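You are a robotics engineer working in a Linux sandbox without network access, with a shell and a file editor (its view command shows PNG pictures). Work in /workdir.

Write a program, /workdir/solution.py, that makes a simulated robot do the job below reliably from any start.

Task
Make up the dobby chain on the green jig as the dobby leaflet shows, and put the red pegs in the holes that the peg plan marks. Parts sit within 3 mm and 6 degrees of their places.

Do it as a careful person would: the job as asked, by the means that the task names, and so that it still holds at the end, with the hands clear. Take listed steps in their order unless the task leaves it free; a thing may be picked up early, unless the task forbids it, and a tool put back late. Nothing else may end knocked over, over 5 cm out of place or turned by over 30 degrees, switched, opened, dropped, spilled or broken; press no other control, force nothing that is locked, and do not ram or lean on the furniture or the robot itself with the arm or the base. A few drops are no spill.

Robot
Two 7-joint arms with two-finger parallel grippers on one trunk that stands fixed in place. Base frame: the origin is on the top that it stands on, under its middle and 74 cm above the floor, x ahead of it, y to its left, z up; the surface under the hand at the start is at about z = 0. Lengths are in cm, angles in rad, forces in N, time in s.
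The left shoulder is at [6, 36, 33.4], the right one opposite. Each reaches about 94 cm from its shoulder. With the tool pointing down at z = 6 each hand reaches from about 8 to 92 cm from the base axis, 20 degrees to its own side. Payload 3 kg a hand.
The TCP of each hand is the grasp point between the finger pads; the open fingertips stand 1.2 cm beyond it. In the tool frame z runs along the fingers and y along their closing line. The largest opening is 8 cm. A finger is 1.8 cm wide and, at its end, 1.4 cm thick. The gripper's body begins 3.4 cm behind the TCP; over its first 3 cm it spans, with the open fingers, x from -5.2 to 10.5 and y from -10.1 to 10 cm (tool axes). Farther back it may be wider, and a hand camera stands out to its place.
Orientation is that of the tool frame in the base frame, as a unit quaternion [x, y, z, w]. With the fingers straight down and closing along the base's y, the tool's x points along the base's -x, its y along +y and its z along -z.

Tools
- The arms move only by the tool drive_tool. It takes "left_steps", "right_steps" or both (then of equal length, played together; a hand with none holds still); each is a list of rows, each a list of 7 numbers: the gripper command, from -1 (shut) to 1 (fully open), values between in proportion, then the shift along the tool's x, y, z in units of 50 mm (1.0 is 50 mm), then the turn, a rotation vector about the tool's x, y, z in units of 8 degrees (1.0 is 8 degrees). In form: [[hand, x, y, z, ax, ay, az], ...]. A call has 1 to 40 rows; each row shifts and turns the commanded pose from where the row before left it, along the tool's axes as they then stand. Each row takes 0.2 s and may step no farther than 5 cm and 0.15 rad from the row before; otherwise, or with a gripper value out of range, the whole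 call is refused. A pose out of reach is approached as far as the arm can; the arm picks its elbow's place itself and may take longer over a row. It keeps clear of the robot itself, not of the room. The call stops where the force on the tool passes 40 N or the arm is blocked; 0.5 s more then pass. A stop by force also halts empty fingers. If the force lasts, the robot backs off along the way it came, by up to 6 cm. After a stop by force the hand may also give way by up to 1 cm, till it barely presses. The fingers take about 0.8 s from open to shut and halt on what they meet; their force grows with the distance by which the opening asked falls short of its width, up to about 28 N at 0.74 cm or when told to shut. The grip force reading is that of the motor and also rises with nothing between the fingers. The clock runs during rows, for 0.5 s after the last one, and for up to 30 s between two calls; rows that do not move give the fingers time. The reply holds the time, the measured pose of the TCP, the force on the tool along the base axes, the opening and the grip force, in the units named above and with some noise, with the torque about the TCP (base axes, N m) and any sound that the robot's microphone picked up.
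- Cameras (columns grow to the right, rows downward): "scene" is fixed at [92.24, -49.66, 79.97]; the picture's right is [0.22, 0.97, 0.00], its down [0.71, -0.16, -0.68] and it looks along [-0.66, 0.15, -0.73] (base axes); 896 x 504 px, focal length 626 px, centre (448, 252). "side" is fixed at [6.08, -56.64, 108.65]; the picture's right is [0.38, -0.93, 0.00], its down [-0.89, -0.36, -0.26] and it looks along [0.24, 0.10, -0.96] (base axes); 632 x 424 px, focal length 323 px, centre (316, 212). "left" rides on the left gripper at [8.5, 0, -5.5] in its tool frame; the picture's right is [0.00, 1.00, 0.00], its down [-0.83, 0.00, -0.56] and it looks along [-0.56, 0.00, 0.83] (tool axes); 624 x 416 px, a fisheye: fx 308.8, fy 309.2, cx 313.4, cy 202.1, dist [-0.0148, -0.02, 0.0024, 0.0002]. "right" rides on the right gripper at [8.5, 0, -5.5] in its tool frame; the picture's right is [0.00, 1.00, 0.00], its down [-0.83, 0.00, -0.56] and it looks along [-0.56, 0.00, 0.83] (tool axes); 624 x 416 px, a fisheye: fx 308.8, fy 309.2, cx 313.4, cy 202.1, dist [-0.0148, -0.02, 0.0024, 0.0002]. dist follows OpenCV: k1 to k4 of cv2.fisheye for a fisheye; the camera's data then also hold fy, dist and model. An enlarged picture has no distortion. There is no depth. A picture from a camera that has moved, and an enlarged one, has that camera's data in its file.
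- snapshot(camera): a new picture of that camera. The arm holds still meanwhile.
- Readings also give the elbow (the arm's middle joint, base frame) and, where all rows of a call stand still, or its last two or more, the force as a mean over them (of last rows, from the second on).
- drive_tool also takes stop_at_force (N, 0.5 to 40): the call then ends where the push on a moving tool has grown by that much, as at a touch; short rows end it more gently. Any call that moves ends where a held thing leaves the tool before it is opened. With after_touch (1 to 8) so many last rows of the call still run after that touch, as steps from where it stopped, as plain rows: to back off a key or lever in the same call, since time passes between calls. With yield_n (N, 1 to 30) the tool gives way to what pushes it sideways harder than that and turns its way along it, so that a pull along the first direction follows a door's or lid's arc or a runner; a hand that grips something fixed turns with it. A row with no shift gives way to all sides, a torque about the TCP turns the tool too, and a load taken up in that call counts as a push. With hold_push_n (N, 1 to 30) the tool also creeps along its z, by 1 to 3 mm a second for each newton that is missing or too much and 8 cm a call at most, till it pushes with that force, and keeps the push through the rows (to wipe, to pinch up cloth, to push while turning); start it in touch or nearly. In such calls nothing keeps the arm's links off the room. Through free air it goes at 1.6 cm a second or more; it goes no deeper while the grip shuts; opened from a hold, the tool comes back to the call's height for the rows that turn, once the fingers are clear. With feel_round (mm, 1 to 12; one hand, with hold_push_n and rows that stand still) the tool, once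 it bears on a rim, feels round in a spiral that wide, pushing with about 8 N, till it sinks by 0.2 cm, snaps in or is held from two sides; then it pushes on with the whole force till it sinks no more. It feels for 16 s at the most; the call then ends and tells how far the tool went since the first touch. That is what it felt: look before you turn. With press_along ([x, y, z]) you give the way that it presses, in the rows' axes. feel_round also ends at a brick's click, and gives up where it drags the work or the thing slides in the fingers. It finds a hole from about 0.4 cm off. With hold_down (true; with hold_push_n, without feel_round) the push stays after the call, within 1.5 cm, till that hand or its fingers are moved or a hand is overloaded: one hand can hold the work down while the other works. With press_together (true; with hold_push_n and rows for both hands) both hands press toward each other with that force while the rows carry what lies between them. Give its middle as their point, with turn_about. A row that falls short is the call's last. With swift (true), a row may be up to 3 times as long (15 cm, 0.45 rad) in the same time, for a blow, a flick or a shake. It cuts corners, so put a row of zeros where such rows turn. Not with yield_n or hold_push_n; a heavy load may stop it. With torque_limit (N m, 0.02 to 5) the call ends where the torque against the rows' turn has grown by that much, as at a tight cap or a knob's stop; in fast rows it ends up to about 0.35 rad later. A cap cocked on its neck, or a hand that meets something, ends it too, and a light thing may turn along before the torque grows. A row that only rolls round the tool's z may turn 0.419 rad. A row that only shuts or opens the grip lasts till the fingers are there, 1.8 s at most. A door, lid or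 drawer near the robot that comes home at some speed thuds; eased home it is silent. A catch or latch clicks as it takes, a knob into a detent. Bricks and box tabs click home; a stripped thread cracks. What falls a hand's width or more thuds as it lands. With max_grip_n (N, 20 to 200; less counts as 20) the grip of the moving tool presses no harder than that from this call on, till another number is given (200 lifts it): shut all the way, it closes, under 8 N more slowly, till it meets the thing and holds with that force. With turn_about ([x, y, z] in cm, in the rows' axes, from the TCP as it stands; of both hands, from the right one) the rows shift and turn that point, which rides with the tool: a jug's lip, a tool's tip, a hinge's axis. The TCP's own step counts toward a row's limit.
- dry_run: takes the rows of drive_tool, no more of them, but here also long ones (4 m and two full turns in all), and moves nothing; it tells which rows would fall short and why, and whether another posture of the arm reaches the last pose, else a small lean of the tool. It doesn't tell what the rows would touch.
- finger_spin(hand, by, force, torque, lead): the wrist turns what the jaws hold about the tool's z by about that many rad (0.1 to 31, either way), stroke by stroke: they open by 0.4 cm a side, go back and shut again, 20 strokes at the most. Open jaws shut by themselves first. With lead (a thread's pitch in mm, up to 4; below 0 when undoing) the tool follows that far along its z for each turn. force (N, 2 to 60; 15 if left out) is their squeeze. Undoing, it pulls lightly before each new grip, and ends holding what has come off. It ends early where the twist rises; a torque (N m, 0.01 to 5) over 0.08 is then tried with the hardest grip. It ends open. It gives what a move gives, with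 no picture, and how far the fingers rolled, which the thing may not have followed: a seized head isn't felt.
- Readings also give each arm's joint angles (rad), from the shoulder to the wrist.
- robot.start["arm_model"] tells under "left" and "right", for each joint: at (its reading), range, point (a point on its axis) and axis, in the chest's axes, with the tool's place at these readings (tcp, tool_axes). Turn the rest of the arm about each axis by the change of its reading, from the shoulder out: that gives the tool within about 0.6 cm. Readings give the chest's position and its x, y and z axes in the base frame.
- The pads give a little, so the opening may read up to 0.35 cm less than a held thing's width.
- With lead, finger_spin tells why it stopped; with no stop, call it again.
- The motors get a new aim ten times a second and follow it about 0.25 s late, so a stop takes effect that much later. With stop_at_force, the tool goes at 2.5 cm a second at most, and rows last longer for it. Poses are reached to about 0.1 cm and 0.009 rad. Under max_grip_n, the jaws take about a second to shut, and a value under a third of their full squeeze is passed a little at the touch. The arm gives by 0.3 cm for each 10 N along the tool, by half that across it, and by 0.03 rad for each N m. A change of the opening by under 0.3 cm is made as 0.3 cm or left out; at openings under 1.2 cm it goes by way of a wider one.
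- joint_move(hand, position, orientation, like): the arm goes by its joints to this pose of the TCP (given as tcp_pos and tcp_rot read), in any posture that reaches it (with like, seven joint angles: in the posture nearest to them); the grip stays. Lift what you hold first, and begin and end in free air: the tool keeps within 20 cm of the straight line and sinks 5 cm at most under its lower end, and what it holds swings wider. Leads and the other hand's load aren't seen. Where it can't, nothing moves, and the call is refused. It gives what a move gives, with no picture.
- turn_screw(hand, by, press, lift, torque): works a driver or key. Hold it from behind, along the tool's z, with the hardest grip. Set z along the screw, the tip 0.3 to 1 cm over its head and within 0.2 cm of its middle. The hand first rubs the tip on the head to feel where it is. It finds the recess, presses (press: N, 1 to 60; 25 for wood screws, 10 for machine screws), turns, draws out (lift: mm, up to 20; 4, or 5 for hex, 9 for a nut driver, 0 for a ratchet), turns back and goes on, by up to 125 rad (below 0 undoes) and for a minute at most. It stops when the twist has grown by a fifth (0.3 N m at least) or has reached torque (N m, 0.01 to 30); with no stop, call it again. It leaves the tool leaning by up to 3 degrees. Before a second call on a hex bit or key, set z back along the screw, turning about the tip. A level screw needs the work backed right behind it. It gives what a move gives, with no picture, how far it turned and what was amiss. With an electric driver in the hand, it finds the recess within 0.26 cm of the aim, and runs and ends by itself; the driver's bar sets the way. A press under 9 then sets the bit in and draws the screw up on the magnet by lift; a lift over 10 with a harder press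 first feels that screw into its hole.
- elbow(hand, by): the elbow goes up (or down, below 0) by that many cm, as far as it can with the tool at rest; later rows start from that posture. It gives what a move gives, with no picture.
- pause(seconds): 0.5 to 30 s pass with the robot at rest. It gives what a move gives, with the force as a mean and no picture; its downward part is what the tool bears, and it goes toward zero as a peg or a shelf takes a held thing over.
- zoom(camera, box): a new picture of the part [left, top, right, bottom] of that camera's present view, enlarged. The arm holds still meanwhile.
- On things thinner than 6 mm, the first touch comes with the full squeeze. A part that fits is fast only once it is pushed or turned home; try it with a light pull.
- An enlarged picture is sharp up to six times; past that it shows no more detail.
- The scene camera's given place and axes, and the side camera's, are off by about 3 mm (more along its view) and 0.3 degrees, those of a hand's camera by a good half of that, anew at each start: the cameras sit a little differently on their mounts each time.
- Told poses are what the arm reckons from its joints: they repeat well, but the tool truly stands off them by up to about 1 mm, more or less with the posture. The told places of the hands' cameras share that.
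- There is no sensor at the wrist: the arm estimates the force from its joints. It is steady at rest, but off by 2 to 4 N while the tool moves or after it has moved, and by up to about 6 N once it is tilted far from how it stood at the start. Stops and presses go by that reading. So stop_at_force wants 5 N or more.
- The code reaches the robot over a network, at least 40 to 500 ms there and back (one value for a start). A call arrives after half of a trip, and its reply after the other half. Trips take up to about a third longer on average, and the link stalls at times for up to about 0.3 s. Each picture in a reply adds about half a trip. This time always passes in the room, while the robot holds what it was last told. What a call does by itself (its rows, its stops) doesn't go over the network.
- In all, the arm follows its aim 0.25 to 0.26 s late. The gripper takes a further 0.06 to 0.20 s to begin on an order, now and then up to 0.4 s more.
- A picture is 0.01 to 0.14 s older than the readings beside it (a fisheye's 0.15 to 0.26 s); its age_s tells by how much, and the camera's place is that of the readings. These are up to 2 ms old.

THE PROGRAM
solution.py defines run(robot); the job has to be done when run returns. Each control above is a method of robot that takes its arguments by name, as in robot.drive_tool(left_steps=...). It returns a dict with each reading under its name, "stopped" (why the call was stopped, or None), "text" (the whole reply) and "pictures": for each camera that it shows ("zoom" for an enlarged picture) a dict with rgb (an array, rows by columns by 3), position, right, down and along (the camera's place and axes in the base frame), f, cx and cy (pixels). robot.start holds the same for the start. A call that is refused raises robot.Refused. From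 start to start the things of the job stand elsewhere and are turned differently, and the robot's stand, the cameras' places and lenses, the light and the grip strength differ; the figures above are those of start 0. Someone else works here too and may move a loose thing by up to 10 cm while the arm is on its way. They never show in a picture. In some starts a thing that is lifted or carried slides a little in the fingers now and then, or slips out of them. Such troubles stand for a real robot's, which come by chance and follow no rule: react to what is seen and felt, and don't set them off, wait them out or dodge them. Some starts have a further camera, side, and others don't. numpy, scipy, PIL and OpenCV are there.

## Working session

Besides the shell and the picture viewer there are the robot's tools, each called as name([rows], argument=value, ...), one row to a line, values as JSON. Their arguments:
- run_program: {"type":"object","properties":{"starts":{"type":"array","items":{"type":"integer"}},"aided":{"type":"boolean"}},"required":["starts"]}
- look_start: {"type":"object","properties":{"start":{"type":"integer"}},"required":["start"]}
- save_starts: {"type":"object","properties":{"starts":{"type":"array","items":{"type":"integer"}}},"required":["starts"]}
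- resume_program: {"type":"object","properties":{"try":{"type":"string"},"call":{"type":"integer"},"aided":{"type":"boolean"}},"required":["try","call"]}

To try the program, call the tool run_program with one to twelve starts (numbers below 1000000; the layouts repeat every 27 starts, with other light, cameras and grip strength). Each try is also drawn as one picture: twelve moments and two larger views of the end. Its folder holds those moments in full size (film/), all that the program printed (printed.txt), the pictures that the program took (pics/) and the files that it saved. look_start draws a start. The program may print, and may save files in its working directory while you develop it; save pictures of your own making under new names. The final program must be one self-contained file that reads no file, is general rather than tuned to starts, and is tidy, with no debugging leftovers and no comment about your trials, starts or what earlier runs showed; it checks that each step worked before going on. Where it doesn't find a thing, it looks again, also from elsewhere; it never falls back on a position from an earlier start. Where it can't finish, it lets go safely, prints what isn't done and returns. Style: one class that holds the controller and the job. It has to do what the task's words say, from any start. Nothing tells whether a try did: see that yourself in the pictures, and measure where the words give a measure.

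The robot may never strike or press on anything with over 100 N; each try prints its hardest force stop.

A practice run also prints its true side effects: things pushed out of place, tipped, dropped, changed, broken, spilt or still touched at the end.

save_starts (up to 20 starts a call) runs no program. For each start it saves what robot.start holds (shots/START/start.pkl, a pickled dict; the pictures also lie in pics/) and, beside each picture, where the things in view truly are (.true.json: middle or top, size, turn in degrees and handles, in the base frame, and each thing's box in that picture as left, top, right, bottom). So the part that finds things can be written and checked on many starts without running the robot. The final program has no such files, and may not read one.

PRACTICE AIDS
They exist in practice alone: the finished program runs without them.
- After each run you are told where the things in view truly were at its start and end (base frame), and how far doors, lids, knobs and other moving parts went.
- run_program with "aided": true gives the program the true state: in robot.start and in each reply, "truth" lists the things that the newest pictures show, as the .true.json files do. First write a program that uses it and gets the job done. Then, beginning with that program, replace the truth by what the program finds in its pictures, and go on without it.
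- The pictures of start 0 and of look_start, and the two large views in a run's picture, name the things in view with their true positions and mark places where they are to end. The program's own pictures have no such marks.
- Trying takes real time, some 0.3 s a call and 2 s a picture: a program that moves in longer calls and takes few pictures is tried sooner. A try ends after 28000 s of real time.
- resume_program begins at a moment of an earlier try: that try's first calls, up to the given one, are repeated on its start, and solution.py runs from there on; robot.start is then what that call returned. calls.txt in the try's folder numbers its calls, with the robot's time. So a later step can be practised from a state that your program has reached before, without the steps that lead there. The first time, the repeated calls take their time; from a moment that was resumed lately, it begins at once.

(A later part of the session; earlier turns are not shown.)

run_program(starts=[2028,2040,2041,2042,2044,2045,2046,2047,2049,2050,2051,2052], aided=true)

```text
start 2028: the program ran to its end; ended at 1490 s after 960 calls; force stops 0; side effects: none; picture: runs/036_start2028/film.png
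truly, at the start (base frame, cm): dobby lag middle [27.5, 29.4, 0.9], turned 167.0 degrees; dobby lag middle [31.2, 36.4, 0.9], turned 1.0 degrees; dobby lag middle [32.5, 41.4, 0.9], turned -3.0 degrees; dobby lag middle [26.3, 48.4, 0.9], turned 0.0 degrees; brass link middle [24.0, -34.8, 1.1], turned -106.0 degrees; brass link middle [13.0, -13.3, 1.1], turned 16.0 degrees; brass link middle [30.7, -31.8, 1.1], turned -173.0 degrees; brass link middle [40.1, 0.5, 1.1], turned -83.0 degrees; brass link middle [42.6, -31.3, 1.1], turned 48.0 degrees; brass link middle [45.1, 4.3, 1.1], turned 176.0 degrees; dobby peg middle [34.2, -15.6, 0.6], turned -78.0 degrees; dobby peg middle [43.2, 20.7, 1.8], turned -147.0 degrees; dobby peg middle [32.6, -3.9, 1.8], turned 19.0 degrees; dobby peg middle [10.3, -20.4, 1.8], turned -2.0 degrees; dobby peg middle [40.9, 15.1, 0.6], turned 85.0 degrees; dobby peg middle [16.3, 11.1, 1.8], turned -14.0 degrees
truly, at the end (base frame, cm): dobby lag middle [35.1, 12.0, 2.7], turned -90.0 degrees; dobby lag middle [30.7, 12.0, 2.7], turned -90.0 degrees; dobby lag middle [26.3, 12.0, 2.7], turned -90.0 degrees; dobby lag middle [21.9, 11.9, 2.7], turned -90.0 degrees; brass link middle [32.8, 2.5, 3.4], turned -89.0 degrees; brass link middle [32.8, 21.7, 3.4], turned 91.0 degrees; brass link middle [28.4, 21.6, 3.4], turned 90.0 degrees; brass link middle [28.5, 2.4, 3.4], turned -90.0 degrees; brass link middle [24.1, 21.5, 3.4], turned 90.0 degrees; brass link middle [24.0, 2.4, 3.4], turned 91.0 degrees; dobby peg middle [26.3, 13.3, 4.0], turned -71.0 degrees; dobby peg middle [35.1, 19.1, 4.0], turned -162.0 degrees; dobby peg middle [35.0, 10.7, 4.0], turned 34.0 degrees; dobby peg middle [30.6, 5.1, 4.0], turned 26.0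 degrees; dobby peg middle [26.3, 16.1, 4.0], turned 48.0 degrees; dobby peg middle [21.9, 16.1, 4.0], turned -13.0 degrees
Setback: a lag slipped out of the right hand.
The chain is made up and pegged.
calls 960 time 1490.4 cpu 309 stops [(270, 'stopped in row 3 (right hand): the held thing left')] feel_round:2 refused:4 no route:0 ] hand_over:3 ] push done:1 ] survey done:3

start 2040: the program ran to its end; ended at 1994 s after 1184 calls; force stops 0; side effects: none; picture: runs/036_start2040/film.png
truly, at the start (base frame, cm): dobby lag middle [16.3, 19.8, 0.9], turned 30.0 degrees; dobby lag middle [39.3, 24.4, 0.9], turned -14.0 degrees; dobby lag middle [33.0, 32.7, 0.9], turned -8.0 degrees; dobby lag middle [38.6, 45.0, 0.9], turned -172.0 degrees; brass link middle [35.3, -32.9, 0.6], turned -160.0 degrees; brass link middle [8.7, -8.2, 1.1], turned 2.0 degrees; brass link middle [30.1, -37.2, 1.1], turned -136.0 degrees; brass link middle [31.8, -7.5, 0.9], turned -17.0 degrees; brass link middle [16.2, -5.5, 1.1], turned 83.0 degrees; brass link middle [51.0, -20.6, 1.1], turned -137.0 degrees; dobby peg middle [40.0, -37.5, 1.8], turned -145.0 degrees; dobby peg middle [18.1, 9.6, 1.8], turned 39.0 degrees; dobby peg middle [21.1, 5.4, 1.8], turned -60.0 degrees; dobby peg middle [48.5, -7.4, 1.8], turned 155.0 degrees; dobby peg middle [44.5, 17.3, 1.8], turned 154.0 degrees; dobby peg middle [51.7, -1.4, 1.8], turned -162.0 degrees
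truly, at the end (base frame, cm): dobby lag middle [26.9, 7.0, 2.7], turned 90.0 degrees; dobby lag middle [35.7, 7.0, 2.7], turned 90.0 degrees; dobby lag middle [40.1, 7.0, 2.7], turned -90.0 degrees; dobby lag middle [31.3, 7.0, 2.7], turned 90.0 degrees; brass link middle [29.1, 16.5, 3.4], turned -90.0 degrees; brass link middle [37.9, -2.6, 3.4], turned -90.0 degrees; brass link middle [33.5, -2.6, 3.4], turned -90.0 degrees; brass link middle [33.4, 16.6, 3.4], turned -90.0 degrees; brass link middle [37.8, 16.6, 3.4], turned -90.0 degrees; brass link middle [29.0, -2.6, 3.4], turned -90.0 degrees; dobby peg middle [35.7, 5.6, 4.0], turned -85.0 degrees; dobby peg middle [26.9, 13.9, 4.0], turned 39.0 degrees; dobby peg middle [26.8, 11.1, 4.0], turned -75.0 degrees; dobby peg middle [31.2, 11.1, 4.0], turned -176.0 degrees; dobby peg middle [35.7, 8.4, 4.0], turned -162.0 degrees; dobby peg middle [40.0, 5.6, 4.0], turned -147.0 degrees
Setback: a lag slipped out of the right hand.
Setback: a lag slipped out of the left hand.
Setback: a link is no longer where it was seen.
Setback: a link slipped out of the left hand.
The chain is made up and pegged.
calls 1184 time 1993.7 cpu 476 stops [(223, 'stopped in row 4 (right hand): the held thing left'), (334, 'stopped in row 4 (left hand): the held thing left '), (716, 'stopped in row 3 (left hand): the held thing left ')] feel_round:2 refused:0 no route:0 ] hand_over:2 ] push done:0 ] survey done:6

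start 2041: the program ran to its end; ended at 1438 s after 851 calls; force stops 0; side effects: none; picture: runs/036_start2041/film.png
truly, at the start (base frame, cm): dobby lag middle [23.4, -17.2, 0.9], turned 22.0 degrees; dobby lag middle [32.9, -7.4, 0.9], turned 3.0 degrees; dobby lag middle [30.6, -2.3, 0.9], turned -1.0 degrees; dobby lag middle [39.3, 3.0, 0.9], turned 6.0 degrees; brass link middle [13.2, -63.7, 1.1], turned -27.0 degrees; brass link middle [27.3, -71.9, 1.1], turned 86.0 degrees; brass link middle [31.7, -77.4, 1.1], turned 159.0 degrees; brass link middle [37.6, -81.5, 1.1], turned 41.0 degrees; brass link middle [48.6, -77.3, 1.1], turned -115.0 degrees; brass link middle [4.3, -60.0, 1.1], turned 104.0 degrees; dobby peg middle [12.6, -72.6, 1.8], turned -48.0 degrees; dobby peg middle [4.7, -53.7, 1.8], turned 26.0 degrees; dobby peg middle [37.7, -47.9, 1.8], turned -164.0 degrees; dobby peg middle [46.6, -37.8, 1.8], turned 51.0 degrees; dobby peg middle [49.0, -42.9, 1.8], turned -159.0 degrees; dobby peg middle [18.7, -49.0, 1.8], turned 93.0 degrees
truly, at the end (base frame, cm): dobby lag middle [35.7, -33.1, 2.7], turned 90.0 degrees; dobby lag middle [31.3, -33.0, 2.7], turned -90.0 degrees; dobby lag middle [26.9, -33.0, 2.7], turned -90.0 degrees; dobby lag middle [40.1, -33.0, 2.7], turned 90.0 degrees; brass link middle [29.0, -42.6, 3.4], turned -91.0 degrees; brass link middle [37.9, -23.4, 3.4], turned 92.0 degrees; brass link middle [33.4, -42.7, 3.4], turned -91.0 degrees; brass link middle [29.0, -23.4, 3.4], turned 89.0 degrees; brass link middle [33.5, -23.5, 3.4], turned 90.0 degrees; brass link middle [37.8, -42.6, 3.4], turned -88.0 degrees; dobby peg middle [35.6, -31.7, 4.0], turned 102.0 degrees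; dobby peg middle [40.1, -34.3, 4.0], turned 132.0 degrees; dobby peg middle [40.1, -25.9, 4.0], turned -101.0 degrees; dobby peg middle [26.8, -37.1, 4.0], turned 6.0 degrees; dobby peg middle [35.6, -40.0, 4.0], turned -159.0 degrees; dobby peg middle [35.7, -34.5, 4.0], turned 154.0 degrees
Setback: the right hand closed on 0.0 cm instead of a link.
The chain is made up and pegged.
calls 851 time 1437.6 cpu 290 stops [] feel_round:1 refused:10 no route:0 ] hand_over:1 ] push done:0 ] survey done:3

start 2042: the program ran to its end; ended at 1140 s after 736 calls; force stops 0; side effects: none; picture: runs/036_start2042/film.png
truly, at the start (base frame, cm): dobby lag middle [28.2, 12.8, 0.9], turned 6.0 degrees; dobby lag middle [38.1, 20.0, 0.9], turned -174.0 degrees; dobby lag middle [38.3, 26.6, 0.9], turned 1.0 degrees; dobby lag middle [31.3, 35.7, 0.9], turned 0.0 degrees; brass link middle [12.0, -14.8, 1.1], turned -39.0 degrees; brass link middle [26.7, -45.3, 1.1], turned -152.0 degrees; brass link middle [38.4, -42.1, 0.6], turned -47.0 degrees; brass link middle [43.8, -46.2, 1.1], turned 179.0 degrees; brass link middle [41.1, -16.7, 1.1], turned -96.0 degrees; brass link middle [50.6, -48.1, 1.1], turned -72.0 degrees; dobby peg middle [45.0, 7.2, 1.8], turned -156.0 degrees; dobby peg middle [44.6, -4.6, 1.8], turned -170.0 degrees; dobby peg middle [13.2, -0.6, 1.8], turned -129.0 degrees; dobby peg middle [20.7, -1.5, 1.8], turned 42.0 degrees; dobby peg middle [43.7, -10.2, 1.8], turned 159.0 degrees; dobby peg middle [20.3, -18.9, 1.8], turned -177.0 degrees
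truly, at the end (base frame, cm): dobby lag middle [40.1, -3.0, 2.7], turned 90.0 degrees; dobby lag middle [26.9, -3.0, 2.7], turned -90.0 degrees; dobby lag middle [31.3, -3.0, 2.7], turned 90.0 degrees; dobby lag middle [35.7, -3.0, 2.7], turned 90.0 degrees; brass link middle [33.4, 6.6, 3.4], turned 88.0 degrees; brass link middle [37.9, -12.6, 3.4], turned -89.0 degrees; brass link middle [29.0, -12.6, 3.4], turned 90.0 degrees; brass link middle [33.4, -12.6, 3.4], turned -92.0 degrees; brass link middle [29.1, 6.7, 3.4], turned -90.0 degrees; brass link middle [37.8, 6.6, 3.4], turned -89.0 degrees; dobby peg middle [40.1, -4.3, 4.0], turned 174.0 degrees; dobby peg middle [31.3, -1.5, 4.0], turned 175.0 degrees; dobby peg middle [35.6, -10.0, 4.0], turned -23.0 degrees; dobby peg middle [35.6, -4.4, 4.0], turned 57.0 degrees; dobby peg middle [26.9, 4.1, 4.0], turned -110.0 degrees; dobby peg middle [31.3, 1.3, 4.0], turned -162.0 degrees
The chain is made up and pegged.
calls 736 time 1139.6 cpu 205 stops [] feel_round:1 refused:0 no route:0 ] hand_over:1 ] push done:0 ] survey done:2

start 2044: the program ran to its end; ended at 1241 s after 811 calls; force stops 0; side effects: none; picture: runs/036_start2044/film.png
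truly, at the start (base frame, cm): dobby lag middle [26.5, 24.3, 0.9], turned 7.0 degrees; dobby lag middle [29.9, 32.0, 0.9], turned -1.0 degrees; dobby lag middle [34.2, 37.7, 0.9], turned 0.0 degrees; dobby lag middle [30.3, 45.1, 0.9], turned -173.0 degrees; brass link middle [15.3, 2.9, 1.1], turned -68.0 degrees; brass link middle [34.3, -7.7, 1.1], turned 96.0 degrees; brass link middle [43.8, -28.4, 1.1], turned 10.0 degrees; brass link middle [44.5, -34.1, 1.1], turned 62.0 degrees; brass link middle [12.9, -18.4, 1.1], turned -163.0 degrees; brass link middle [23.4, -34.7, 1.1], turned -21.0 degrees; dobby peg middle [17.4, -40.1, 1.8], turned -95.0 degrees; dobby peg middle [43.1, 3.4, 1.8], turned -69.0 degrees; dobby peg middle [7.8, -3.8, 1.8], turned -108.0 degrees; dobby peg middle [32.5, -36.1, 1.8], turned 43.0 degrees; dobby peg middle [10.2, -7.7, 1.8], turned 53.0 degrees; dobby peg middle [39.0, -2.0, 1.8], turned -180.0 degrees
truly, at the end (base frame, cm): dobby lag middle [35.1, 7.0, 2.7], turned 90.0 degrees; dobby lag middle [26.3, 7.0, 2.7], turned 90.0 degrees; dobby lag middle [30.7, 7.0, 2.7], turned -90.0 degrees; dobby lag middle [21.9, 7.0, 2.7], turned 90.0 degrees; brass link middle [28.5, -2.7, 3.4], turned 90.0 degrees; brass link middle [24.0, 16.6, 3.4], turned 89.0 degrees; brass link middle [24.0, -2.7, 3.4], turned 90.0 degrees; brass link middle [28.4, 16.6, 3.4], turned 90.0 degrees; brass link middle [32.9, -2.7, 3.4], turned -91.0 degrees; brass link middle [32.8, 16.6, 3.4], turned -91.0 degrees; dobby peg middle [30.7, 0.0, 4.0], turned -20.0 degrees; dobby peg middle [35.1, 5.5, 4.0], turned -39.0 degrees; dobby peg middle [30.7, 5.6, 4.0], turned -48.0 degrees; dobby peg middle [30.7, 8.4, 4.0], turned 102.0 degrees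; dobby peg middle [21.9, 2.7, 4.0], turned 98.0 degrees; dobby peg middle [21.9, 13.9, 4.0], turned -105.0 degrees
Setback: the right hand was stopped on its way.
The chain is made up and pegged.
calls 811 time 1241.5 cpu 264 stops [] feel_round:3 refused:0 no route:0 ] hand_over:0 ] push done:0 ] survey done:3

start 2045: the program ran to its end; ended at 1240 s after 795 calls; force stops 0; side effects: none; picture: runs/036_start2045/film.png
truly, at the start (base frame, cm): dobby lag middle [18.5, 22.0, 0.9], turned 0.0 degrees; dobby lag middle [33.6, 28.8, 0.9], turned 9.0 degrees; dobby lag middle [30.0, 36.7, 0.9], turned -10.0 degrees; dobby lag middle [38.7, 45.7, 0.9], turned -1.0 degrees; brass link middle [33.8, -43.0, 1.1], turned -147.0 degrees; brass link middle [48.8, 5.8, 1.1], turned 106.0 degrees; brass link middle [19.0, -15.5, 1.1], turned 150.0 degrees; brass link middle [47.9, -16.5, 1.1], turned -150.0 degrees; brass link middle [37.0, -37.5, 1.1], turned 141.0 degrees; brass link middle [31.8, -35.3, 1.1], turned 9.0 degrees; dobby peg middle [18.1, -33.8, 0.6], turned -86.0 degrees; dobby peg middle [45.2, -7.0, 1.8], turned -77.0 degrees; dobby peg middle [47.1, -10.4, 1.8], turned 19.0 degrees; dobby peg middle [47.6, -23.9, 1.8], turned 45.0 degrees; dobby peg middle [18.2, -26.0, 1.8], turned -63.0 degrees; dobby peg middle [44.3, 7.8, 1.8], turned 91.0 degrees
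truly, at the end (base frame, cm): dobby lag middle [26.9, 7.0, 2.7], turned 90.0 degrees; dobby lag middle [35.7, 7.1, 2.7], turned 90.0 degrees; dobby lag middle [31.3, 7.1, 2.7], turned -90.0 degrees; dobby lag middle [40.1, 7.0, 2.7], turned -90.0 degrees; brass link middle [33.4, -2.5, 3.4], turned -90.0 degrees; brass link middle [29.0, 16.6, 3.4], turned 91.0 degrees; brass link middle [29.1, -2.6, 3.4], turned -90.0 degrees; brass link middle [37.8, 16.6, 3.4], turned -90.0 degrees; brass link middle [33.4, 16.7, 3.4], turned 90.0 degrees; brass link middle [37.9, -2.6, 3.4], turned 89.0 degrees; dobby peg middle [40.1, 14.0, 4.0], turned 112.0 degrees; dobby peg middle [35.6, 0.1, 4.0], turned -92.0 degrees; dobby peg middle [35.6, 5.7, 4.0], turned 19.0 degrees; dobby peg middle [26.9, 11.1, 4.0], turned 90.0 degrees; dobby peg middle [40.1, 5.6, 4.0], turned -2.0 degrees; dobby peg middle [35.6, 8.5, 4.0], turned 61.0 degrees
The chain is made up and pegged.
calls 795 time 1240.4 cpu 200 stops [] feel_round:3 refused:0 no route:0 ] hand_over:1 ] push done:0 ] survey done:2

start 2046: the program ran to its end; ended at 1881 s after 965 calls; force stops 0; side effects: none; picture: runs/036_start2046/film.png
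truly, at the start (base frame, cm): dobby lag middle [17.2, 22.4, 0.9], turned 1.0 degrees; dobby lag middle [40.0, 30.7, 0.9], turned 1.0 degrees; dobby lag middle [33.7, 37.3, 0.9], turned 6.0 degrees; dobby lag middle [30.3, 43.8, 0.9], turned 6.0 degrees; brass link middle [44.0, -35.4, 1.1], turned 9.0 degrees; brass link middle [28.6, -38.0, 1.1], turned -149.0 degrees; brass link middle [9.2, -7.9, 1.1], turned -56.0 degrees; brass link middle [28.4, -8.9, 1.1], turned 73.0 degrees; brass link middle [44.4, -7.1, 1.1], turned -66.0 degrees; brass link middle [40.8, -26.9, 2.0], turned -87.0 degrees; dobby peg middle [21.2, 15.5, 1.8], turned -41.0 degrees; dobby peg middle [49.6, 14.6, 1.8], turned 88.0 degrees; dobby peg middle [20.8, -32.0, 1.8], turned -118.0 degrees; dobby peg middle [24.0, -6.3, 1.8], turned -68.0 degrees; dobby peg middle [31.5, -33.1, 1.8], turned -1.0 degrees; dobby peg middle [47.8, -10.2, 1.8], turned 65.0 degrees
truly, at the end (base frame, cm): dobby lag middle [31.3, 7.0, 2.7], turned 90.0 degrees; dobby lag middle [40.1, 7.0, 2.7], turned 90.0 degrees; dobby lag middle [35.7, 7.0, 2.7], turned -90.0 degrees; dobby lag middle [26.9, 7.0, 2.7], turned -90.0 degrees; brass link middle [33.4, -2.6, 3.4], turned 90.0 degrees; brass link middle [37.9, -2.6, 3.4], turned -89.0 degrees; brass link middle [29.0, -2.6, 3.4], turned 91.0 degrees; brass link middle [33.5, 16.6, 3.4], turned 90.0 degrees; brass link middle [29.1, 16.6, 3.4], turned 90.0 degrees; brass link middle [37.8, 16.6, 3.4], turned -89.0 degrees; dobby peg middle [35.7, 5.6, 4.0], turned 9.0 degrees; dobby peg middle [26.9, 11.2, 4.0], turned -71.0 degrees; dobby peg middle [35.6, 8.4, 4.0], turned 59.0 degrees; dobby peg middle [40.1, 5.7, 4.0], turned -29.0 degrees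; dobby peg middle [35.7, 0.0, 4.0], turned -34.0 degrees; dobby peg middle [26.8, 2.9, 4.0], turned 17.0 degrees
Setback: a link is no longer where it was seen.
Setback: a peg is no longer where it was seen.
The chain is made up and pegged.
calls 965 time 1881.3 cpu 327 stops [] feel_round:2 refused:0 no route:0 ] hand_over:3 ] push done:0 ] survey done:4

start 2047: the program ran to its end; ended at 1617 s after 955 calls; force stops 0; side effects: none; picture: runs/036_start2047/film.png
truly, at the start (base frame, cm): dobby lag middle [14.2, 17.9, 0.9], turned 49.0 degrees; dobby lag middle [40.2, 29.4, 0.9], turned 10.0 degrees; dobby lag middle [27.4, 37.6, 0.9], turned 0.0 degrees; dobby lag middle [35.5, 44.3, 0.9], turned -2.0 degrees; brass link middle [9.7, -0.7, 1.1], turned -33.0 degrees; brass link middle [11.8, -10.8, 1.1], turned -31.0 degrees; brass link middle [45.1, -32.5, 1.1], turned 11.0 degrees; brass link middle [28.9, -37.9, 1.1], turned -129.0 degrees; brass link middle [16.8, -7.2, 1.1], turned -10.0 degrees; brass link middle [46.2, -22.5, 1.1], turned 138.0 degrees; dobby peg middle [27.9, -8.3, 1.8], turned -116.0 degrees; dobby peg middle [14.0, 3.1, 1.8], turned -176.0 degrees; dobby peg middle [14.2, -0.1, 1.8], turned 31.0 degrees; dobby peg middle [47.4, -0.2, 1.8], turned 135.0 degrees; dobby peg middle [50.3, -3.6, 1.8], turned 16.0 degrees; dobby peg middle [19.4, -31.5, 1.8], turned 131.0 degrees
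truly, at the end (base frame, cm): dobby lag middle [35.7, 7.0, 2.7], turned 90.0 degrees; dobby lag middle [31.3, 7.0, 2.7], turned 90.0 degrees; dobby lag middle [26.9, 7.0, 2.7], turned -90.0 degrees; dobby lag middle [40.1, 7.0, 2.7], turned -90.0 degrees; brass link middle [37.9, -2.6, 3.4], turned -89.0 degrees; brass link middle [29.1, 16.6, 3.4], turned 89.0 degrees; brass link middle [33.5, -2.6, 3.4], turned 90.0 degrees; brass link middle [29.1, -2.6, 3.4], turned -90.0 degrees; brass link middle [33.4, 16.5, 3.4], turned 90.0 degrees; brass link middle [37.9, 16.6, 3.4], turned 90.0 degrees; dobby peg middle [35.7, 8.4, 4.0], turned -116.0 degrees; dobby peg middle [31.3, 11.2, 4.0], turned 168.0 degrees; dobby peg middle [27.0, 11.2, 4.0], turned 153.0 degrees; dobby peg middle [27.0, 2.8, 4.0], turned 120.0 degrees; dobby peg middle [35.7, 0.0, 4.0], turned -44.0 degrees; dobby peg middle [40.1, 5.6, 4.0], turned -109.0 degrees
Setback: a peg is no longer where it was seen.
Setback: a peg is no longer where it was seen.
The chain is made up and pegged.
calls 955 time 1616.7 cpu 337 stops [] feel_round:4 refused:0 no route:0 ] hand_over:1 ] push done:0 ] survey done:4

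start 2049: the program ran to its end; ended at 1353 s after 810 calls; force stops 0; side effects: none; picture: runs/036_start2049/film.png
truly, at the start (base frame, cm): dobby lag middle [20.6, 24.6, 0.9], turned -170.0 degrees; dobby lag middle [32.8, 31.6, 0.9], turned -5.0 degrees; dobby lag middle [31.7, 38.1, 0.9], turned 0.0 degrees; dobby lag middle [29.4, 43.8, 0.9], turned -6.0 degrees; brass link middle [47.7, -2.6, 1.1], turned -87.0 degrees; brass link middle [25.5, -38.1, 1.1], turned -177.0 degrees; brass link middle [16.4, -3.9, 1.1], turned 107.0 degrees; brass link middle [17.0, -12.3, 1.1], turned 32.0 degrees; brass link middle [37.6, -42.4, 1.1], turned 44.0 degrees; brass link middle [17.2, -20.4, 1.1], turned -154.0 degrees; dobby peg middle [21.1, 9.1, 1.8], turned -52.0 degrees; dobby peg middle [18.4, 16.2, 0.6], turned 95.0 degrees; dobby peg middle [32.6, -35.2, 1.8], turned 144.0 degrees; dobby peg middle [19.1, 12.9, 1.8], turned 105.0 degrees; dobby peg middle [47.0, 12.9, 1.8], turned 30.0 degrees; dobby peg middle [43.9, 4.4, 1.8], turned 47.0 degrees
truly, at the end (base frame, cm): dobby lag middle [31.3, 7.0, 2.7], turned -90.0 degrees; dobby lag middle [35.7, 7.0, 2.7], turned -90.0 degrees; dobby lag middle [26.9, 6.9, 2.7], turned -90.0 degrees; dobby lag middle [40.1, 7.0, 2.7], turned -90.0 degrees; brass link middle [37.9, 16.6, 3.4], turned -91.0 degrees; brass link middle [29.1, -2.7, 3.4], turned -90.0 degrees; brass link middle [37.9, -2.6, 3.4], turned 90.0 degrees; brass link middle [33.4, 16.5, 3.4], turned 90.0 degrees; brass link middle [33.5, -2.6, 3.4], turned 91.0 degrees; brass link middle [29.1, 16.6, 3.4], turned 89.0 degrees; dobby peg middle [26.9, 2.7, 4.0], turned -52.0 degrees; dobby peg middle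 [40.2, 13.9, 4.0], turned 37.0 degrees; dobby peg middle [35.7, 0.0, 4.0], turned 174.0 degrees; dobby peg middle [26.9, 13.9, 4.0], turned 89.0 degrees; dobby peg middle [40.1, 5.6, 4.0], turned 15.0 degrees; dobby peg middle [35.7, 5.6, 4.0], turned 17.0 degrees
Setback: the left hand closed on 0.0 cm instead of a lag.
The chain is made up and pegged.
calls 810 time 1353.3 cpu 271 stops [] feel_round:2 refused:0 no route:0 ] hand_over:0 ] push done:0 ] survey done:3

start 2050: the program ran to its end; ended at 1847 s after 1043 calls; force stops 0; side effects: none; picture: runs/036_start2050/film.png
truly, at the start (base frame, cm): dobby lag middle [32.8, 24.3, 0.9], turned -1.0 degrees; dobby lag middle [27.4, 29.7, 0.9], turned 1.0 degrees; dobby lag middle [35.6, 36.9, 0.9], turned 4.0 degrees; dobby lag middle [39.4, 44.7, 0.9], turned -9.0 degrees; brass link middle [19.2, 4.3, 1.1], turned 60.0 degrees; brass link middle [9.5, -0.9, 1.1], turned -146.0 degrees; brass link middle [17.9, -27.1, 1.1], turned -149.0 degrees; brass link middle [51.5, -31.0, 1.1], turned -79.0 degrees; brass link middle [42.2, -20.5, 0.6], turned -115.0 degrees; brass link middle [21.1, -36.5, 1.1], turned -58.0 degrees; dobby peg middle [36.5, -36.9, 1.8], turned -142.0 degrees; dobby peg middle [11.4, 3.6, 1.8], turned 170.0 degrees; dobby peg middle [44.8, 2.7, 1.8], turned -171.0 degrees; dobby peg middle [15.8, -5.1, 1.8], turned -22.0 degrees; dobby peg middle [14.7, 11.5, 1.8], turned -171.0 degrees; dobby peg middle [10.0, -7.8, 1.8], turned -115.0 degrees
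truly, at the end (base frame, cm): dobby lag middle [26.9, 7.0, 2.7], turned 90.0 degrees; dobby lag middle [35.7, 7.0, 2.7], turned 90.0 degrees; dobby lag middle [31.3, 7.0, 2.7], turned -90.0 degrees; dobby lag middle [40.1, 7.0, 2.7], turned 90.0 degrees; brass link middle [33.4, 16.6, 3.4], turned 91.0 degrees; brass link middle [37.9, 16.5, 3.4], turned -90.0 degrees; brass link middle [29.1, -2.7, 3.4], turned 90.0 degrees; brass link middle [33.4, -2.6, 3.4], turned -90.0 degrees; brass link middle [29.1, 16.5, 3.4], turned -90.0 degrees; brass link middle [37.8, -2.6, 3.4], turned 90.0 degrees; dobby peg middle [26.9, 2.8, 4.0], turned -82.0 degrees; dobby peg middle [31.2, 8.4, 4.0], turned -9.0 degrees; dobby peg middle [35.6, 5.6, 4.0], turned -156.0 degrees; dobby peg middle [26.9, 11.2, 4.0], turned -23.0 degrees; dobby peg middle [35.7, 8.4, 4.0], turned 175.0 degrees; dobby peg middle [26.9, 13.9, 4.0], turned -56.0 degrees
Setback: a link does not sit in its place.
Setback: the right hand closed on 0.0 cm instead of a link.
The chain is made up and pegged.
calls 1043 time 1847.2 cpu 404 stops [] feel_round:4 refused:1 no route:0 ] hand_over:2 ] push done:0 ] survey done:4

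start 2051: the program ran to its end; ended at 1215 s after 801 calls; force stops 0; side effects: none; picture: runs/036_start2051/film.png
truly, at the start (base frame, cm): dobby lag middle [31.3, 25.0, 0.9], turned 3.0 degrees; dobby lag middle [36.0, 31.7, 0.9], turned 5.0 degrees; dobby lag middle [33.1, 38.3, 0.9], turned 0.0 degrees; dobby lag middle [35.4, 44.4, 0.9], turned -4.0 degrees; brass link middle [39.9, -7.7, 1.1], turned -57.0 degrees; brass link middle [45.3, -24.2, 1.1], turned -99.0 degrees; brass link middle [15.7, -11.5, 1.1], turned -150.0 degrees; brass link middle [47.5, -31.1, 1.1], turned 92.0 degrees; brass link middle [21.2, -33.8, 1.1], turned -172.0 degrees; brass link middle [55.6, -36.8, 1.1], turned 44.0 degrees; dobby peg middle [42.7, -33.6, 1.8], turned 135.0 degrees; dobby peg middle [46.1, 12.1, 0.6], turned 86.0 degrees; dobby peg middle [50.0, -20.6, 1.8], turned 59.0 degrees; dobby peg middle [13.9, -3.1, 1.8], turned -11.0 degrees; dobby peg middle [21.5, -7.0, 1.8], turned -110.0 degrees; dobby peg middle [45.0, 18.1, 1.8], turned -72.0 degrees
truly, at the end (base frame, cm): dobby lag middle [35.7, 7.0, 2.7], turned 90.0 degrees; dobby lag middle [40.1, 7.0, 2.7], turned -90.0 degrees; dobby lag middle [26.9, 7.0, 2.7], turned 90.0 degrees; dobby lag middle [31.3, 7.0, 2.7], turned -90.0 degrees; brass link middle [37.9, -2.7, 3.4], turned -90.0 degrees; brass link middle [33.6, 16.5, 3.4], turned -90.0 degrees; brass link middle [37.9, 16.5, 3.4], turned -91.0 degrees; brass link middle [33.5, -2.6, 3.4], turned 90.0 degrees; brass link middle [29.1, -2.6, 3.4], turned -89.0 degrees; brass link middle [29.1, 16.6, 3.4], turned 89.0 degrees; dobby peg middle [31.3, 8.4, 4.0], turned 166.0 degrees; dobby peg middle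 [35.7, 8.3, 4.0], turned -164.0 degrees; dobby peg middle [26.8, 13.9, 4.0], turned 18.0 degrees; dobby peg middle [35.7, 5.5, 4.0], turned 104.0 degrees; dobby peg middle [40.0, 13.9, 4.0], turned -74.0 degrees; dobby peg middle [31.3, 11.1, 4.0], turned -110.0 degrees
The chain is made up and pegged.
calls 801 time 1215.2 cpu 195 stops [] feel_round:4 refused:0 no route:0 ] hand_over:2 ] push done:0 ] survey done:2

start 2052: the program ran to its end; ended at 1671 s after 1038 calls; force stops 0; side effects: none; picture: runs/036_start2052/film.png
truly, at the start (base frame, cm): dobby lag middle [30.5, -15.0, 0.9], turned 3.0 degrees; dobby lag middle [29.1, -8.2, 0.9], turned 3.0 degrees; dobby lag middle [37.7, -3.0, 0.9], turned 0.0 degrees; dobby lag middle [19.4, 4.1, 0.9], turned 10.0 degrees; brass link middle [19.9, -67.0, 1.1], turned -160.0 degrees; brass link middle [20.1, -42.8, 1.1], turned -33.0 degrees; brass link middle [46.6, -66.7, 1.1], turned 80.0 degrees; brass link middle [17.7, -51.8, 1.1], turned 53.0 degrees; brass link middle [14.9, -64.7, 1.1], turned -19.0 degrees; brass link middle [28.3, -77.2, 1.1], turned 118.0 degrees; dobby peg middle [26.5, -48.4, 1.8], turned -122.0 degrees; dobby peg middle [18.4, -32.4, 0.6], turned 94.0 degrees; dobby peg middle [43.8, -45.4, 1.8], turned 15.0 degrees; dobby peg middle [48.0, -42.0, 1.8], turned 132.0 degrees; dobby peg middle [48.1, -76.0, 1.8], turned -118.0 degrees; dobby peg middle [26.9, -82.0, 1.8], turned 27.0 degrees
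truly, at the end (base frame, cm): dobby lag middle [35.7, -33.0, 2.7], turned -90.0 degrees; dobby lag middle [40.1, -33.0, 2.7], turned -90.0 degrees; dobby lag middle [31.3, -33.0, 2.7], turned -90.0 degrees; dobby lag middle [26.9, -33.1, 2.7], turned 90.0 degrees; brass link middle [33.5, -42.7, 3.4], turned -92.0 degrees; brass link middle [33.4, -23.4, 3.4], turned 89.0 degrees; brass link middle [29.0, -23.4, 3.4], turned 91.0 degrees; brass link middle [37.9, -42.7, 3.4], turned 91.0 degrees; brass link middle [29.0, -42.6, 3.4], turned -88.0 degrees; brass link middle [37.8, -23.5, 3.4], turned 91.0 degrees; dobby peg middle [35.7, -40.1, 4.0], turned -91.0 degrees; dobby peg middle [40.1, -26.1, 4.0], turned 91.0 degrees; dobby peg middle [40.0, -34.5, 4.0], turned 30.0 degrees; dobby peg middle [31.2, -31.5, 4.0], turned 72.0 degrees; dobby peg middle [26.8, -26.1, 4.0], turned -68.0 degrees; dobby peg middle [31.2, -28.8, 4.0], turned 86.0 degrees
Setback: a link slipped out of the right hand.
Setback: a peg is no longer where it was seen.
The chain is made up and pegged.
calls 1038 time 1671.1 cpu 351 stops [(386, 'stopped in row 3 (right hand): the held thing left')] feel_round:5 refused:12 no route:0 ] hand_over:2 ] push done:0 ] survey done:4
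```

```bash
cd /workdir; cat dev/lg.sh; for r in 2041 2044 2049 2050 2052; do echo == $r; grep -n '!!' runs/036_start$r/dbg.txt | cut -c1-170; done
```

```text
#!/bin/bash
# lg.sh run from to : log lines between call numbers, without chatter
awk -v a=$2 -v b=$3 '/^\[/{n=substr($1,2)+0} n>=a&&n<=b' /workdir/runs/$1/dbg.txt | grep -v -E "^(left|right)_|\] (gauge|sight|pick) $" | sed -E 's/stopped in row ([0-9]+) \((left|right) hand\): the force on the tool changed.*/TOUCH r\1/; s/ +/ /g' | cut -c1-${4:-170}
== 2041
166:[172] !! short 4: the arm would meet the robot's body; short by 0.0 cm and 0.0 rad)
363:[306] !! pick the right hand closed on 0.0 cm instead of a link
635:[502] !! refused joint_move it found no way there; nothing moved [-1.18 -0.06  1.19  2.76  2.39 -0.39 -2.43] [ 0.38 -0.34  0.05  2.77  1.24  0.95  0.04]
637:[504] !! refused joint_move it found no way there; nothing moved [-1.18 -0.06  1.19  2.76  2.39 -0.39 -2.43] [-0.34 -0.19  0.56  2.77  1.83  0.27 -1.22]
639:[506] !! refused joint_move it found no way there; nothing moved [-1.18 -0.06  1.19  2.76  2.39 -0.39 -2.43] [-0.74 -0.13  0.86  2.77  2.07 -0.06 -1.77]
926:[707] !! refused joint_move it found no way there; nothing moved [-0.87  0.11  1.01  2.62  2.73 -0.42 -1.37] [-0.97  0.14  0.44  2.56  1.38  0.02 -0.78]
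968:[737] !! refused joint_move it found no way there; nothing moved [-0.73 -0.07  1.04  2.78  2.17 -0.23 -2.  ] [-0.65  0.31 -0.14  2.28  0.08  0.56 -0.07]
970:[739] !! refused joint_move it found no way there; nothing moved [-0.73 -0.07  1.04  2.78  2.17 -0.23 -2.  ] [-0.74  0.12  0.5   2.54  1.09  0.15 -1.  ]
1013:[770] !! refused joint_move it found no way there; nothing moved [-1.28  0.12  1.41  2.64  2.5  -0.42 -1.96] [-0.11  0.03  0.07  2.71 -0.01  0.4  -0.3 ]
1015:[772] !! refused joint_move it found no way there; nothing moved [-1.28  0.12  1.41  2.64  2.5  -0.42 -1.96] [-0.65  0.07  0.7   2.68  1.23 -0.01 -1.11]
1057:[802] !! refused joint_move it found no way there; nothing moved [-1.11  0.03  1.19  2.65  2.37 -0.35 -0.93] [-0.34  0.11 -0.07  2.58  0.01  0.45 -0.15]
1059:[804] !! refused joint_move it found no way there; nothing moved [-1.11  0.03  1.19  2.65  2.37 -0.35 -0.93] [-0.53  0.07  0.36  2.61  1.2   0.06 -0.55]
== 2044
232:[210] !! pick the right hand was stopped on its way
== 2049
125:[161] !! pick the left hand closed on 0.0 cm instead of a lag
== 2050
391:[337] !! insert a link does not sit in its place
701:[576] !! pick the right hand closed on 0.0 cm instead of a link
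831:[686] !! refused joint_move it found no way there; nothing moved [-0.87 -0.44  1.02  2.75 -1.45  1.86 -1.74] [-1.15 -0.41  0.48  2.58 -0.73  1.49 -1.62]
== 2052
57:[92] !! refused joint_move it found no way there; nothing moved [ 0.65  1.29  1.04  1.15 -0.47  0.97  1.88] [-0.32  0.02  0.85  1.81 -0.12  1.08  0.33]
59:[94] !! refused joint_move it found no way there; nothing moved [ 0.65  1.29  1.04  1.15 -0.47  0.97  1.88] [ 0.19  0.63  0.91  1.48 -0.26  1.02  1.09]
61:[96] !! refused joint_move it found no way there; nothing moved [ 0.65  1.29  1.04  1.15 -0.47  0.97  1.88] [ 0.43  0.95  0.95  1.32 -0.34  0.99  1.48]
63:[98] !! refused joint_move it found no way there; nothing moved [ 0.65  1.29  1.04  1.15 -0.47  0.97  1.88] [ 0.56  1.1   0.97  1.23 -0.37  0.98  1.67]
465:[361] !! refused joint_move it found no way there; nothing moved [ 1.94 -0.03 -1.72  1.87 -0.49  1.83 -0.32] [ 1.14  1.46 -1.52  2.88  1.13  1.7  -1.1 ]
505:[389] !! gauge a link slipped out of the right hand
506:[389] !! pick a link slipped out of the right hand
941:[717] !! pick a peg is no longer where it was seen
1081:[831] !! refused joint_move it found no way there; nothing moved [-0.82  0.1   1.1   2.59  2.45 -0.29 -2.  ] [-0.93  0.17  0.5   2.48  1.26  0.11 -1.08]
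1122:[860] !! refused joint_move it found no way there; nothing moved [-0.6   0.17  0.87  2.54  1.95 -0.11 -0.84] [-0.09  0.07 -0.06  2.65  0.01  0.43 -0.17]
1166:[892] !! refused joint_move it found no way there; nothing moved [-1.28 -0.08  1.24  2.54  2.54 -0.42 -2.  ] [-0.67  0.36 -0.01  1.99  0.3   0.5  -0.47]
1168:[894] !! refused joint_move it found no way there; nothing moved [-1.28 -0.08  1.24  2.54  2.54 -0.42 -2.  ] [-0.92  0.13  0.55  2.27  1.43  0.05 -1.24]
1171:[897] !! refused joint_move it found no way there; nothing moved [-1.08  0.19  1.68  2.77  2.63 -0.4  -2.58] [-1.16 -0.07  1.12  2.55  2.5  -0.43 -1.96]
1218:[926] !! refused joint_move it found no way there; nothing moved [ 1.51  0.16 -1.34  2.59 -2.36 -0.29  1.32] [ 0.14 -0.02  0.05  2.78  0.    0.39  0.19]
1220:[928] !! refused joint_move it found no way there; nothing moved [ 1.51  0.16 -1.34  2.59 -2.36 -0.29  1.32] [ 0.78  0.07 -0.6   2.68 -1.22  0.05  0.79]
```

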